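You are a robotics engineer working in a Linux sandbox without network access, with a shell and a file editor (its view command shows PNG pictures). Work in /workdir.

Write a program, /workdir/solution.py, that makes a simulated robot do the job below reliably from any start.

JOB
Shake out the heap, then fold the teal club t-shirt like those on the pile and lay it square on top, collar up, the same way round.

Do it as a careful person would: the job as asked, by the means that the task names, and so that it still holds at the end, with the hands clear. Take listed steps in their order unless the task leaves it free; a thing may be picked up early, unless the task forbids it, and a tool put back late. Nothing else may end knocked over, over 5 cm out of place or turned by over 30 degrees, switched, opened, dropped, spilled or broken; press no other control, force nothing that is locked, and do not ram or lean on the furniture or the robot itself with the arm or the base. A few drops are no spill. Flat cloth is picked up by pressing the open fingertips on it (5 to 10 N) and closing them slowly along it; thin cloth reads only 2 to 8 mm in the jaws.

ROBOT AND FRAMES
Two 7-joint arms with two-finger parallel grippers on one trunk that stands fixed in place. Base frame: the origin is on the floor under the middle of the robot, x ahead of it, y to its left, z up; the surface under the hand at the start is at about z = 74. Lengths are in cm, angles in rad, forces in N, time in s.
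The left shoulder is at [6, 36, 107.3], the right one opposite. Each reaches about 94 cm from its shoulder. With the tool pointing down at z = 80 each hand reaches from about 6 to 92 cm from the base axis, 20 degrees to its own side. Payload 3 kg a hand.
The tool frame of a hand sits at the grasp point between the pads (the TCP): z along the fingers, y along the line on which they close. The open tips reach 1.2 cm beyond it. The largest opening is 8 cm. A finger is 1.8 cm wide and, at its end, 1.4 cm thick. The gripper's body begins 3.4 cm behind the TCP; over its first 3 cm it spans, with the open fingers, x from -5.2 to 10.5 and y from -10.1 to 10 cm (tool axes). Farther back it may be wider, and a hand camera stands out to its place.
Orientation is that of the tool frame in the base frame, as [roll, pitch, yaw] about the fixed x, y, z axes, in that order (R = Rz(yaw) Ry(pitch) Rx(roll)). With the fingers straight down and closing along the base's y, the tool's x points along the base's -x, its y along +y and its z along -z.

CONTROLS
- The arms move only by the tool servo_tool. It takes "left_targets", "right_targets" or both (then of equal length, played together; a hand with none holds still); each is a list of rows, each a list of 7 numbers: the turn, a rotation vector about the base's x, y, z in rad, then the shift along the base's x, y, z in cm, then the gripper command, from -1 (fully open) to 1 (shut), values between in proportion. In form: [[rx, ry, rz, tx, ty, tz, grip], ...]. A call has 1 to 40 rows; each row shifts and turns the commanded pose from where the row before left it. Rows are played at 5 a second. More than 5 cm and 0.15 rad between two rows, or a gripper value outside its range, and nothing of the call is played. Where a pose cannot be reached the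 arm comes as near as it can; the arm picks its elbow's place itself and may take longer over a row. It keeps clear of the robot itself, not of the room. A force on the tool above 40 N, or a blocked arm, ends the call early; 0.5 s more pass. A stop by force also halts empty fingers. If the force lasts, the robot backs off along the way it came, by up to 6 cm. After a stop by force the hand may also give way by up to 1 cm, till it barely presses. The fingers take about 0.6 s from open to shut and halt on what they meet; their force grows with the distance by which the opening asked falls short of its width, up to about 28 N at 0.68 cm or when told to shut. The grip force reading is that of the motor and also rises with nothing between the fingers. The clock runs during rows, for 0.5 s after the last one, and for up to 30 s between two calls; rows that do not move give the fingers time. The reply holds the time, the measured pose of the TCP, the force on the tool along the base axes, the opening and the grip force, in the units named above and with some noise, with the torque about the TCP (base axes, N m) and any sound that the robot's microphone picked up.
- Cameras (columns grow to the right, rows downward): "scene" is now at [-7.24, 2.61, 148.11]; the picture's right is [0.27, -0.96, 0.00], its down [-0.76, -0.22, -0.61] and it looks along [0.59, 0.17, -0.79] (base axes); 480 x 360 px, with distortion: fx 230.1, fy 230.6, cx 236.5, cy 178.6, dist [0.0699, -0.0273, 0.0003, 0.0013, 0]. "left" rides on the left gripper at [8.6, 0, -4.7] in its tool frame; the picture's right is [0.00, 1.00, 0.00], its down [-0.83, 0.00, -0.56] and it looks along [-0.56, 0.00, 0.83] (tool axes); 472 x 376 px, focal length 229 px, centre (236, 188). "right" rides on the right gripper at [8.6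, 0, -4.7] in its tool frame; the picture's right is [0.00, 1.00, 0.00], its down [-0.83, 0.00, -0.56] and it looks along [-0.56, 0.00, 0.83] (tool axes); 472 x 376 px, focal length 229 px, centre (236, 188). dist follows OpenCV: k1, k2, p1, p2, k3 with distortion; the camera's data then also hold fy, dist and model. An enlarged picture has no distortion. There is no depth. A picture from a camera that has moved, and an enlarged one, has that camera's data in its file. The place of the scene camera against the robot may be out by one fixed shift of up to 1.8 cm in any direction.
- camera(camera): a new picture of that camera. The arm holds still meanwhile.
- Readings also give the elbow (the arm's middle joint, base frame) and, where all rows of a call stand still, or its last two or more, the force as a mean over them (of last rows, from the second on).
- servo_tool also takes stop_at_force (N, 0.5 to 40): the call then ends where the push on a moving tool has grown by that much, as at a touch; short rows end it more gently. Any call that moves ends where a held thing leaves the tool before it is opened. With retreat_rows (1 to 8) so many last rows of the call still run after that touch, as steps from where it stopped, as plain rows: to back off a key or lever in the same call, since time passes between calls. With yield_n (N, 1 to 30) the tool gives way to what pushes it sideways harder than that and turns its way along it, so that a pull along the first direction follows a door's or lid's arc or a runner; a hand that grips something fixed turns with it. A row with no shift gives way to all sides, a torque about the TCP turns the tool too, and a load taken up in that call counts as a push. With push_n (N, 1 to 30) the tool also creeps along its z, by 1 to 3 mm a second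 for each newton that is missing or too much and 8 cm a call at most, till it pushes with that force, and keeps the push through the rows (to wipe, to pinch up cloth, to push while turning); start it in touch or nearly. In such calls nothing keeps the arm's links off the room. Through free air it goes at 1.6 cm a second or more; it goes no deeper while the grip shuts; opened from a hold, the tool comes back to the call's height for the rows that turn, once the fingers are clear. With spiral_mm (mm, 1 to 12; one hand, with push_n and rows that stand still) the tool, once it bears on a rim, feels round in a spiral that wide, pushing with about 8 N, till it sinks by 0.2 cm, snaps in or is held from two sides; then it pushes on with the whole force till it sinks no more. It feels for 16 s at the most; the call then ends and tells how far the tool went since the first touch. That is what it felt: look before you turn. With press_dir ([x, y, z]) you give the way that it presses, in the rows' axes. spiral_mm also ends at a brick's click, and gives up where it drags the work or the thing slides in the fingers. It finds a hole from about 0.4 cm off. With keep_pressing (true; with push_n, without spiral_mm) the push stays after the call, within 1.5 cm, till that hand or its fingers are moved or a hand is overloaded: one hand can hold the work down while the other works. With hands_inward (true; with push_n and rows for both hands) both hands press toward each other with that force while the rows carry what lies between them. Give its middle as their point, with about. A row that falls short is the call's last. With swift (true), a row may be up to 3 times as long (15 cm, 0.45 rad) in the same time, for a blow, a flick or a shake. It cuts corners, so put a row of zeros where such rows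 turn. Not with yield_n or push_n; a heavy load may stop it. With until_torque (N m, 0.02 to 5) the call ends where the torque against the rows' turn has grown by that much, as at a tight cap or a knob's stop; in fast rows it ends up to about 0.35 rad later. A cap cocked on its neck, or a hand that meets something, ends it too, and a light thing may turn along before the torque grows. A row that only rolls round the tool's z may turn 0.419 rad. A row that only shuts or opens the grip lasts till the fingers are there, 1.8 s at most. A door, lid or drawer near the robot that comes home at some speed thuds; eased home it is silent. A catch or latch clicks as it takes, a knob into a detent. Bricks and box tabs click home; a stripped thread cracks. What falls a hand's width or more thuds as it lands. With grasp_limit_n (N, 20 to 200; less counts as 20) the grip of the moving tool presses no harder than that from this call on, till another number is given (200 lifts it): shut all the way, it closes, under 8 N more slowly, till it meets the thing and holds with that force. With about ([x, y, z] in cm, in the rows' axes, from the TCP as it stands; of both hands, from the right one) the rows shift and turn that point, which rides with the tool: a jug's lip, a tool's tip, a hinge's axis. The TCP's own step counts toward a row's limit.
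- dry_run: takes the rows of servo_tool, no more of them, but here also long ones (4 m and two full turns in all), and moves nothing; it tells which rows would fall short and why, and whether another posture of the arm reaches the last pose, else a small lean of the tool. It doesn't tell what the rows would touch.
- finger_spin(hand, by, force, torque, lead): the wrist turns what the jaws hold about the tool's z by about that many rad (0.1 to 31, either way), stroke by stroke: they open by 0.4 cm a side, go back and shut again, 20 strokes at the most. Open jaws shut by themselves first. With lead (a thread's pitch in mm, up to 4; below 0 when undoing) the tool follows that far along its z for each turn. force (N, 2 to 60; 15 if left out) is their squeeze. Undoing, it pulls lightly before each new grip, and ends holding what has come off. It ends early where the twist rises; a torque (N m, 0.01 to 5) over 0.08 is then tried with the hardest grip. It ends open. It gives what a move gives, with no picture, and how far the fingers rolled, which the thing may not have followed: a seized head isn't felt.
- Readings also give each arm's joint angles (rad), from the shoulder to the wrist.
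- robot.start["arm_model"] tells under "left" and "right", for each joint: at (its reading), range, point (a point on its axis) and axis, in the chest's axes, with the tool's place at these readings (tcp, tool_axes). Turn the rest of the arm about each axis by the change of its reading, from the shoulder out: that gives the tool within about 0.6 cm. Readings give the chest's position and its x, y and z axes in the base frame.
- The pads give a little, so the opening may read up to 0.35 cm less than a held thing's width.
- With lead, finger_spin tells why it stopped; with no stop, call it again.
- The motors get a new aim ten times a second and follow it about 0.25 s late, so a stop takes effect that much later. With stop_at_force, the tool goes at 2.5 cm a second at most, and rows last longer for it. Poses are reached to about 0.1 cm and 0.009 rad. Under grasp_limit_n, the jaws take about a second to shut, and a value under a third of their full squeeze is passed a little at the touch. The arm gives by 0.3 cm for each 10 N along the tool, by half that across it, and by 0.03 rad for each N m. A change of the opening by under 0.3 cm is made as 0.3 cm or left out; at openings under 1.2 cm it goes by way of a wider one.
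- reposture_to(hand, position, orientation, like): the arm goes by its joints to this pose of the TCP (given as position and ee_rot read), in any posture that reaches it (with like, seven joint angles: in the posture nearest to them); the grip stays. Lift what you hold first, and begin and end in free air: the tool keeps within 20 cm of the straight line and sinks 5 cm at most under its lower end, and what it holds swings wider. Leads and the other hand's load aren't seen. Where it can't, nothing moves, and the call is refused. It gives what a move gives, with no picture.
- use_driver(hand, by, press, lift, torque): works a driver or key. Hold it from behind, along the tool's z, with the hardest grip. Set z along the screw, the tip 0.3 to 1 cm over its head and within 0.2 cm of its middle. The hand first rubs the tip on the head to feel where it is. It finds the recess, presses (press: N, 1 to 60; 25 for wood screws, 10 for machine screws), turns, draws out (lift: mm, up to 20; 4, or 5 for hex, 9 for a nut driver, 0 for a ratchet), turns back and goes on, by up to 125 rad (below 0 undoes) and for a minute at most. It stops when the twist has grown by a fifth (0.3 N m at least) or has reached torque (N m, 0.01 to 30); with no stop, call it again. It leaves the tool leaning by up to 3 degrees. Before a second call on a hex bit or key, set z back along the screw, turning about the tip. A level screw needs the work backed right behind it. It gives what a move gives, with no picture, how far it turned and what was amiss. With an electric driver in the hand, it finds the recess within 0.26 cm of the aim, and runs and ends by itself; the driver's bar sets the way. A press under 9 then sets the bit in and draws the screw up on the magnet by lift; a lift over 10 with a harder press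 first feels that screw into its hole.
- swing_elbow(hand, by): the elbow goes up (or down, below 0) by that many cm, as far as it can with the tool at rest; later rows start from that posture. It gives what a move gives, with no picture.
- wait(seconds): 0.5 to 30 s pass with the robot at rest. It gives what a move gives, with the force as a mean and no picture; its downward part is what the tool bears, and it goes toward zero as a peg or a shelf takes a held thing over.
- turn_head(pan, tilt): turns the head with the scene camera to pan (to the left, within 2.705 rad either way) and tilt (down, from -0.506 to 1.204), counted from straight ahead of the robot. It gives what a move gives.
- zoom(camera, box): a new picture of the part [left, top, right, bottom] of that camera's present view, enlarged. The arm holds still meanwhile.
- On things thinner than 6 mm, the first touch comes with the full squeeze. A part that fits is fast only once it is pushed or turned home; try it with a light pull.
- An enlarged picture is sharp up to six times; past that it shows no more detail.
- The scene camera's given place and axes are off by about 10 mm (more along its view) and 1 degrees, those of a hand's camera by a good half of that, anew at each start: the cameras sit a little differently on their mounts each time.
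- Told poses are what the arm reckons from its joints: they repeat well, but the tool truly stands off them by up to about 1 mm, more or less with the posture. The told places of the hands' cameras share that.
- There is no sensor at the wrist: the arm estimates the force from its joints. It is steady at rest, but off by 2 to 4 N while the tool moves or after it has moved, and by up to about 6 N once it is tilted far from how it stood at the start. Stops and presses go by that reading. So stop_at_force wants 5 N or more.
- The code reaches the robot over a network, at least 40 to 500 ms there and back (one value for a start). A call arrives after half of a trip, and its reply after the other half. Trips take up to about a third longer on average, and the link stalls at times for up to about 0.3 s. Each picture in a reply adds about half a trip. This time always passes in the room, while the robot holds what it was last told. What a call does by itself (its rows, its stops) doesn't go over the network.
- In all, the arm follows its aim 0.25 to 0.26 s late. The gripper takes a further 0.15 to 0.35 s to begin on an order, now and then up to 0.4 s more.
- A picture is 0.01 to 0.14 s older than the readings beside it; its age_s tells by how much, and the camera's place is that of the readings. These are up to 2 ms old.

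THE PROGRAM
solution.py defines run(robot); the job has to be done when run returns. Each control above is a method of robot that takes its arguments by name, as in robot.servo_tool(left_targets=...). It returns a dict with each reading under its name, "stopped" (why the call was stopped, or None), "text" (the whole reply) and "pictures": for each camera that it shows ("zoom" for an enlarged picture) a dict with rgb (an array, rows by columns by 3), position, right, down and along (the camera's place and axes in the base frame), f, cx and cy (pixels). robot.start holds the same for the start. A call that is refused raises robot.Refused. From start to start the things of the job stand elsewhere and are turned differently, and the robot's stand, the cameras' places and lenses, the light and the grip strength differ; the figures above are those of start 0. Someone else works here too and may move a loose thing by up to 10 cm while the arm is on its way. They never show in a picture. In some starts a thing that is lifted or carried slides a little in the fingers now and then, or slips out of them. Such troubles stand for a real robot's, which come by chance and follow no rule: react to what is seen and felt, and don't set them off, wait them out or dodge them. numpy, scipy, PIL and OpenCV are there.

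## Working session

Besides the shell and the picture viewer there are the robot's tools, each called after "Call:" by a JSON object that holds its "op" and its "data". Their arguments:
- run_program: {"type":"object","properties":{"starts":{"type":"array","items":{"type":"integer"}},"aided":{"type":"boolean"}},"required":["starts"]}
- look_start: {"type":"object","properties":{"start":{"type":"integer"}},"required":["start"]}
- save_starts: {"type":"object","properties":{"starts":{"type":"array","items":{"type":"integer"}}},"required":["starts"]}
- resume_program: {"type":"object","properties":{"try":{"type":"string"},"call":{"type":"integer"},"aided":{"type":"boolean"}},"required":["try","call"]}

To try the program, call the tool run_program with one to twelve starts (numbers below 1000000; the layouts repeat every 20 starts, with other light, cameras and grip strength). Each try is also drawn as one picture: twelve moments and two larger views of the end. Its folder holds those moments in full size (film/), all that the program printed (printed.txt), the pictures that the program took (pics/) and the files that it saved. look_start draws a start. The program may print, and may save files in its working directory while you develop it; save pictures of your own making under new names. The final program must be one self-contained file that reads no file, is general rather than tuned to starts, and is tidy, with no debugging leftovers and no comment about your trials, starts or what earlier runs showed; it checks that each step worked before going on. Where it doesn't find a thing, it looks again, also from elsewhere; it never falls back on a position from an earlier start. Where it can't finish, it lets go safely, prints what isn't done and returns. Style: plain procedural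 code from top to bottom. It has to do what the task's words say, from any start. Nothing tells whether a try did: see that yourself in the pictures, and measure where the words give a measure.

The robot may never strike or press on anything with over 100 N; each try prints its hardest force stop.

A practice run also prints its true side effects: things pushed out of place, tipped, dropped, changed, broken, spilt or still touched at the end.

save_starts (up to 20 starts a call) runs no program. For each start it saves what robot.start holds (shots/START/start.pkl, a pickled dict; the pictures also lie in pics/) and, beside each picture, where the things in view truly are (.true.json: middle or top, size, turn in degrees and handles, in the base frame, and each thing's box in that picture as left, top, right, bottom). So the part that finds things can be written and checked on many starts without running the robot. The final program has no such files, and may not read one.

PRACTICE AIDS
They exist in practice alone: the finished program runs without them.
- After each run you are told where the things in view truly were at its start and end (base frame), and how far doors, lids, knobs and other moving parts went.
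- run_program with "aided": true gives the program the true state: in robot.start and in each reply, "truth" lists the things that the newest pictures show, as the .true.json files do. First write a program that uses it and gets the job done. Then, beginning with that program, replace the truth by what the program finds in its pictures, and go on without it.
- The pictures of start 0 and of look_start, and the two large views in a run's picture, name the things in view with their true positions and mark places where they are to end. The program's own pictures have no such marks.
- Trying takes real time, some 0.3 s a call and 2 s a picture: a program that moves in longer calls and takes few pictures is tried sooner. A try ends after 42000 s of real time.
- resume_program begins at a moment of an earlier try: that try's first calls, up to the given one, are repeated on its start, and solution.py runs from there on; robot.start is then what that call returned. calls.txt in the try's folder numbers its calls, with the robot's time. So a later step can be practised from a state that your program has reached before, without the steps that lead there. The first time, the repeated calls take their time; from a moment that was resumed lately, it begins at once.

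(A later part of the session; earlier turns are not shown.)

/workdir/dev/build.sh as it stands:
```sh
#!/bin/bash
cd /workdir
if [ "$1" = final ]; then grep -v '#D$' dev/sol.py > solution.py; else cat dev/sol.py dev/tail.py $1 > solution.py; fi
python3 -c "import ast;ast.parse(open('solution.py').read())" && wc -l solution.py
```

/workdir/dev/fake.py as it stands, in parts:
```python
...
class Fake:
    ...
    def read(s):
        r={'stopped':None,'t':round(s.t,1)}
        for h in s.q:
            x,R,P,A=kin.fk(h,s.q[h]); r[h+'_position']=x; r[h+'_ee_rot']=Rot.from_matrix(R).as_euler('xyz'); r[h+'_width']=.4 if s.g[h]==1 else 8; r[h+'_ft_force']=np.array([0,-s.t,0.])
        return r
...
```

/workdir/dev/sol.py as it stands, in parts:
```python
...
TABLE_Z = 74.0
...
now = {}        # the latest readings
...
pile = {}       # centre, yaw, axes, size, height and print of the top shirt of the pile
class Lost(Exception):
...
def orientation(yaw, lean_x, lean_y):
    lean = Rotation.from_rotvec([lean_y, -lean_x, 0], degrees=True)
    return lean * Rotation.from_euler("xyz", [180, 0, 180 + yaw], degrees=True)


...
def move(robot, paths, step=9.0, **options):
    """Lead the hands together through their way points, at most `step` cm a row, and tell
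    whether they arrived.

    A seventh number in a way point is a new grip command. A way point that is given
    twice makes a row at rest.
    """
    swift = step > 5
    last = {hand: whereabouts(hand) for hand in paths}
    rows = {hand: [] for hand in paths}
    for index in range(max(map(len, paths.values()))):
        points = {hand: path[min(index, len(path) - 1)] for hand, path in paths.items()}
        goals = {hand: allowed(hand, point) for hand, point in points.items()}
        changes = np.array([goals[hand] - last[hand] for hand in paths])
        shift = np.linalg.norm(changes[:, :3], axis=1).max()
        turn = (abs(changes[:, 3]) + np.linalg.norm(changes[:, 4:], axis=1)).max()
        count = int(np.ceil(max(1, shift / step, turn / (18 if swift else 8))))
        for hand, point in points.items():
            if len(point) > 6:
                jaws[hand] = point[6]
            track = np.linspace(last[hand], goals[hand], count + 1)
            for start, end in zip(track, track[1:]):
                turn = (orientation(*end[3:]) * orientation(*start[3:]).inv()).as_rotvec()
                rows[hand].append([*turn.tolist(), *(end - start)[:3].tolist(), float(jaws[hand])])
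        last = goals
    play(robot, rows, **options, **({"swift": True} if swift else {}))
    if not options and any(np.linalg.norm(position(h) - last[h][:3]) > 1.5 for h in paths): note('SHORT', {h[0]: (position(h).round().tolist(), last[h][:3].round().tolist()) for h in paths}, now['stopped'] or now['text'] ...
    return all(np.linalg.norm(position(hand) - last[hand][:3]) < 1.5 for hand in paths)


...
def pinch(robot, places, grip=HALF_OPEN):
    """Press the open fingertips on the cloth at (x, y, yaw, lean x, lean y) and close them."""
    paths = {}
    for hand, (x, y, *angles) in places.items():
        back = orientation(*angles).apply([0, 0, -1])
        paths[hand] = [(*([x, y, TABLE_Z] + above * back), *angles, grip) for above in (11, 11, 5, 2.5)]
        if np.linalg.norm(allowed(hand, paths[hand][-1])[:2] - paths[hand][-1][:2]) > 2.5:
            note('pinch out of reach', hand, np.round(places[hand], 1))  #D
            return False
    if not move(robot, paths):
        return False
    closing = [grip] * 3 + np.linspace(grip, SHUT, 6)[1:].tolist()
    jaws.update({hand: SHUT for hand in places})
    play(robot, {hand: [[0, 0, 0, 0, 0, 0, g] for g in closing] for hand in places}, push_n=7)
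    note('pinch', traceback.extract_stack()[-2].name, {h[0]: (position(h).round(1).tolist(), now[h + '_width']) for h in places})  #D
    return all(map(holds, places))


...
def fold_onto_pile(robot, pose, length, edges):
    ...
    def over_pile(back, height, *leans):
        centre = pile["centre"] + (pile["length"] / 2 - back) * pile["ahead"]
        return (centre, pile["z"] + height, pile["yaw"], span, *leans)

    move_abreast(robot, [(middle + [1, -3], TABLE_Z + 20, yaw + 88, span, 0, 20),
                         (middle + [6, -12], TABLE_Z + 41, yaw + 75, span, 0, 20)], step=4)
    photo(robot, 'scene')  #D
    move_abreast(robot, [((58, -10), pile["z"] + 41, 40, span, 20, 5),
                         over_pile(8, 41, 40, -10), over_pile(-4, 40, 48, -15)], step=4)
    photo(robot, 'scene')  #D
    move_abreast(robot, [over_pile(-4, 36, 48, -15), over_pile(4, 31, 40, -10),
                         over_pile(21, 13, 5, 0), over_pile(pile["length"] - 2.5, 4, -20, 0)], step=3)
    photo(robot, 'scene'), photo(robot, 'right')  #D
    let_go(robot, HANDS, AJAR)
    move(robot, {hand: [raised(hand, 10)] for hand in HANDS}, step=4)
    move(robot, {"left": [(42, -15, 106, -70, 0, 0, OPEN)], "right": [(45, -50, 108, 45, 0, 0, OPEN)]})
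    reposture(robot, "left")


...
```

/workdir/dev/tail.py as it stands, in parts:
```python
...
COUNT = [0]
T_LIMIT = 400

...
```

View /workdir/runs/011_start0/film.png

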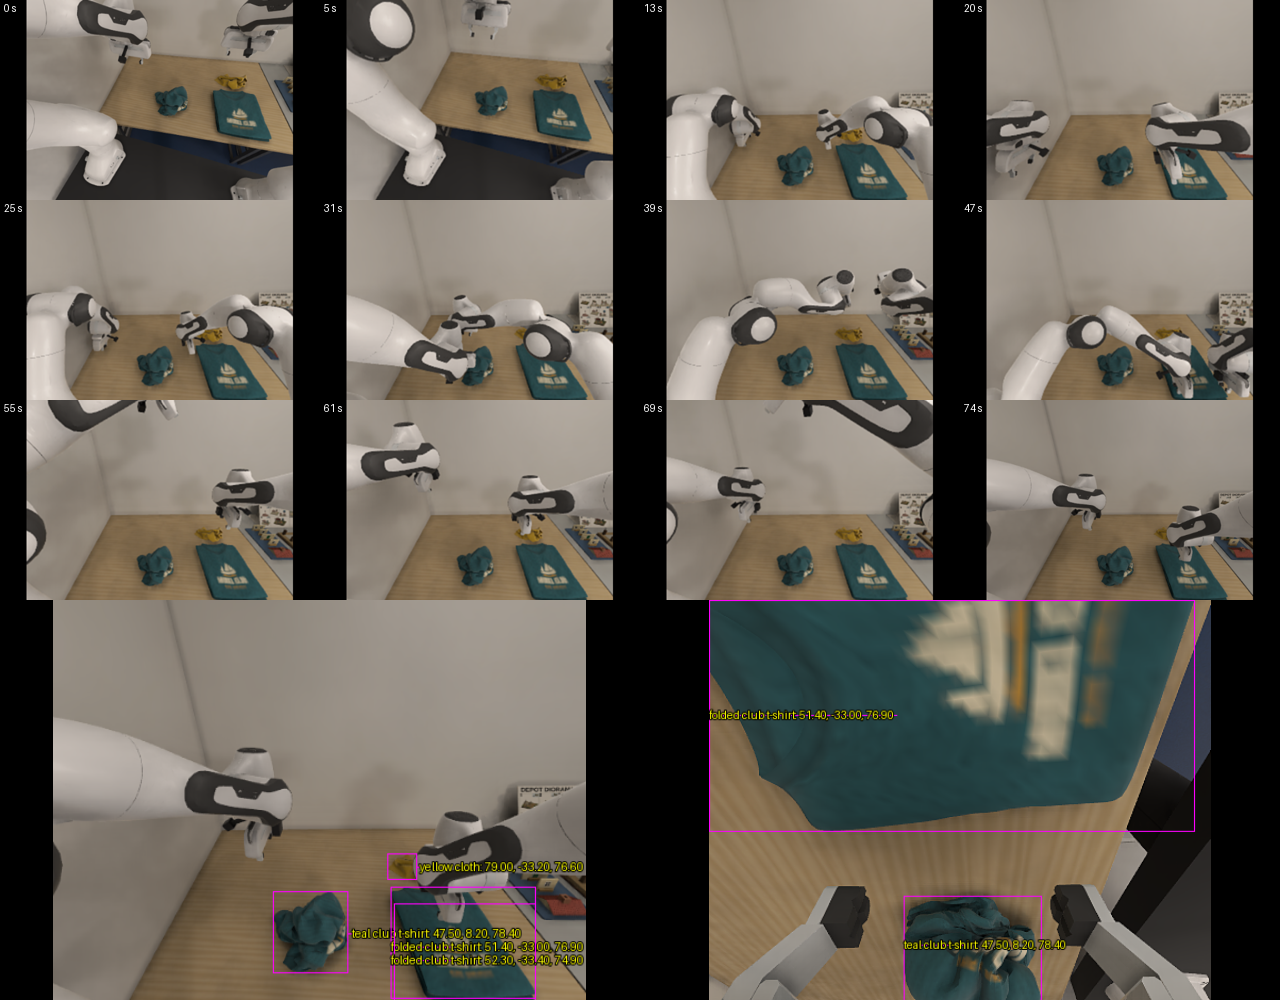

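```bash
cd /workdir; python3 - <<'E'
s=open('dev/sol.py').read()
s=s.replace("""        back = orientation(*angles).apply([0, 0, -1])
        paths[hand] = [(*([x, y, TABLE_Z] + above * back), *angles, grip) for above in (11, 11, 5, 2.5)]
""","""        x, y, z = [x, y, TABLE_Z] + orientation(*angles).apply([0, 0, -2.5])
        paths[hand] = [(x, y, z + above, *angles, grip) for above in (8.5, 8.5, 2.5, 0)]
""")
s=s.replace("now['stopped'] or now['text'][:160]","now['stopped'] or now['text'][-300:]")
s=s.replace("over_pile(pile[\"length\"] - 2.5, 4, -20, 0)","over_pile(pile[\"length\"] - 2.5, 4.5, -20, 0)")
open('dev/sol.py','w').write(s)
E
sed -i 's/^T_LIMIT = 400/T_LIMIT = 330/' dev/tail.py; dev/build.sh
```

```text
911 solution.py
```

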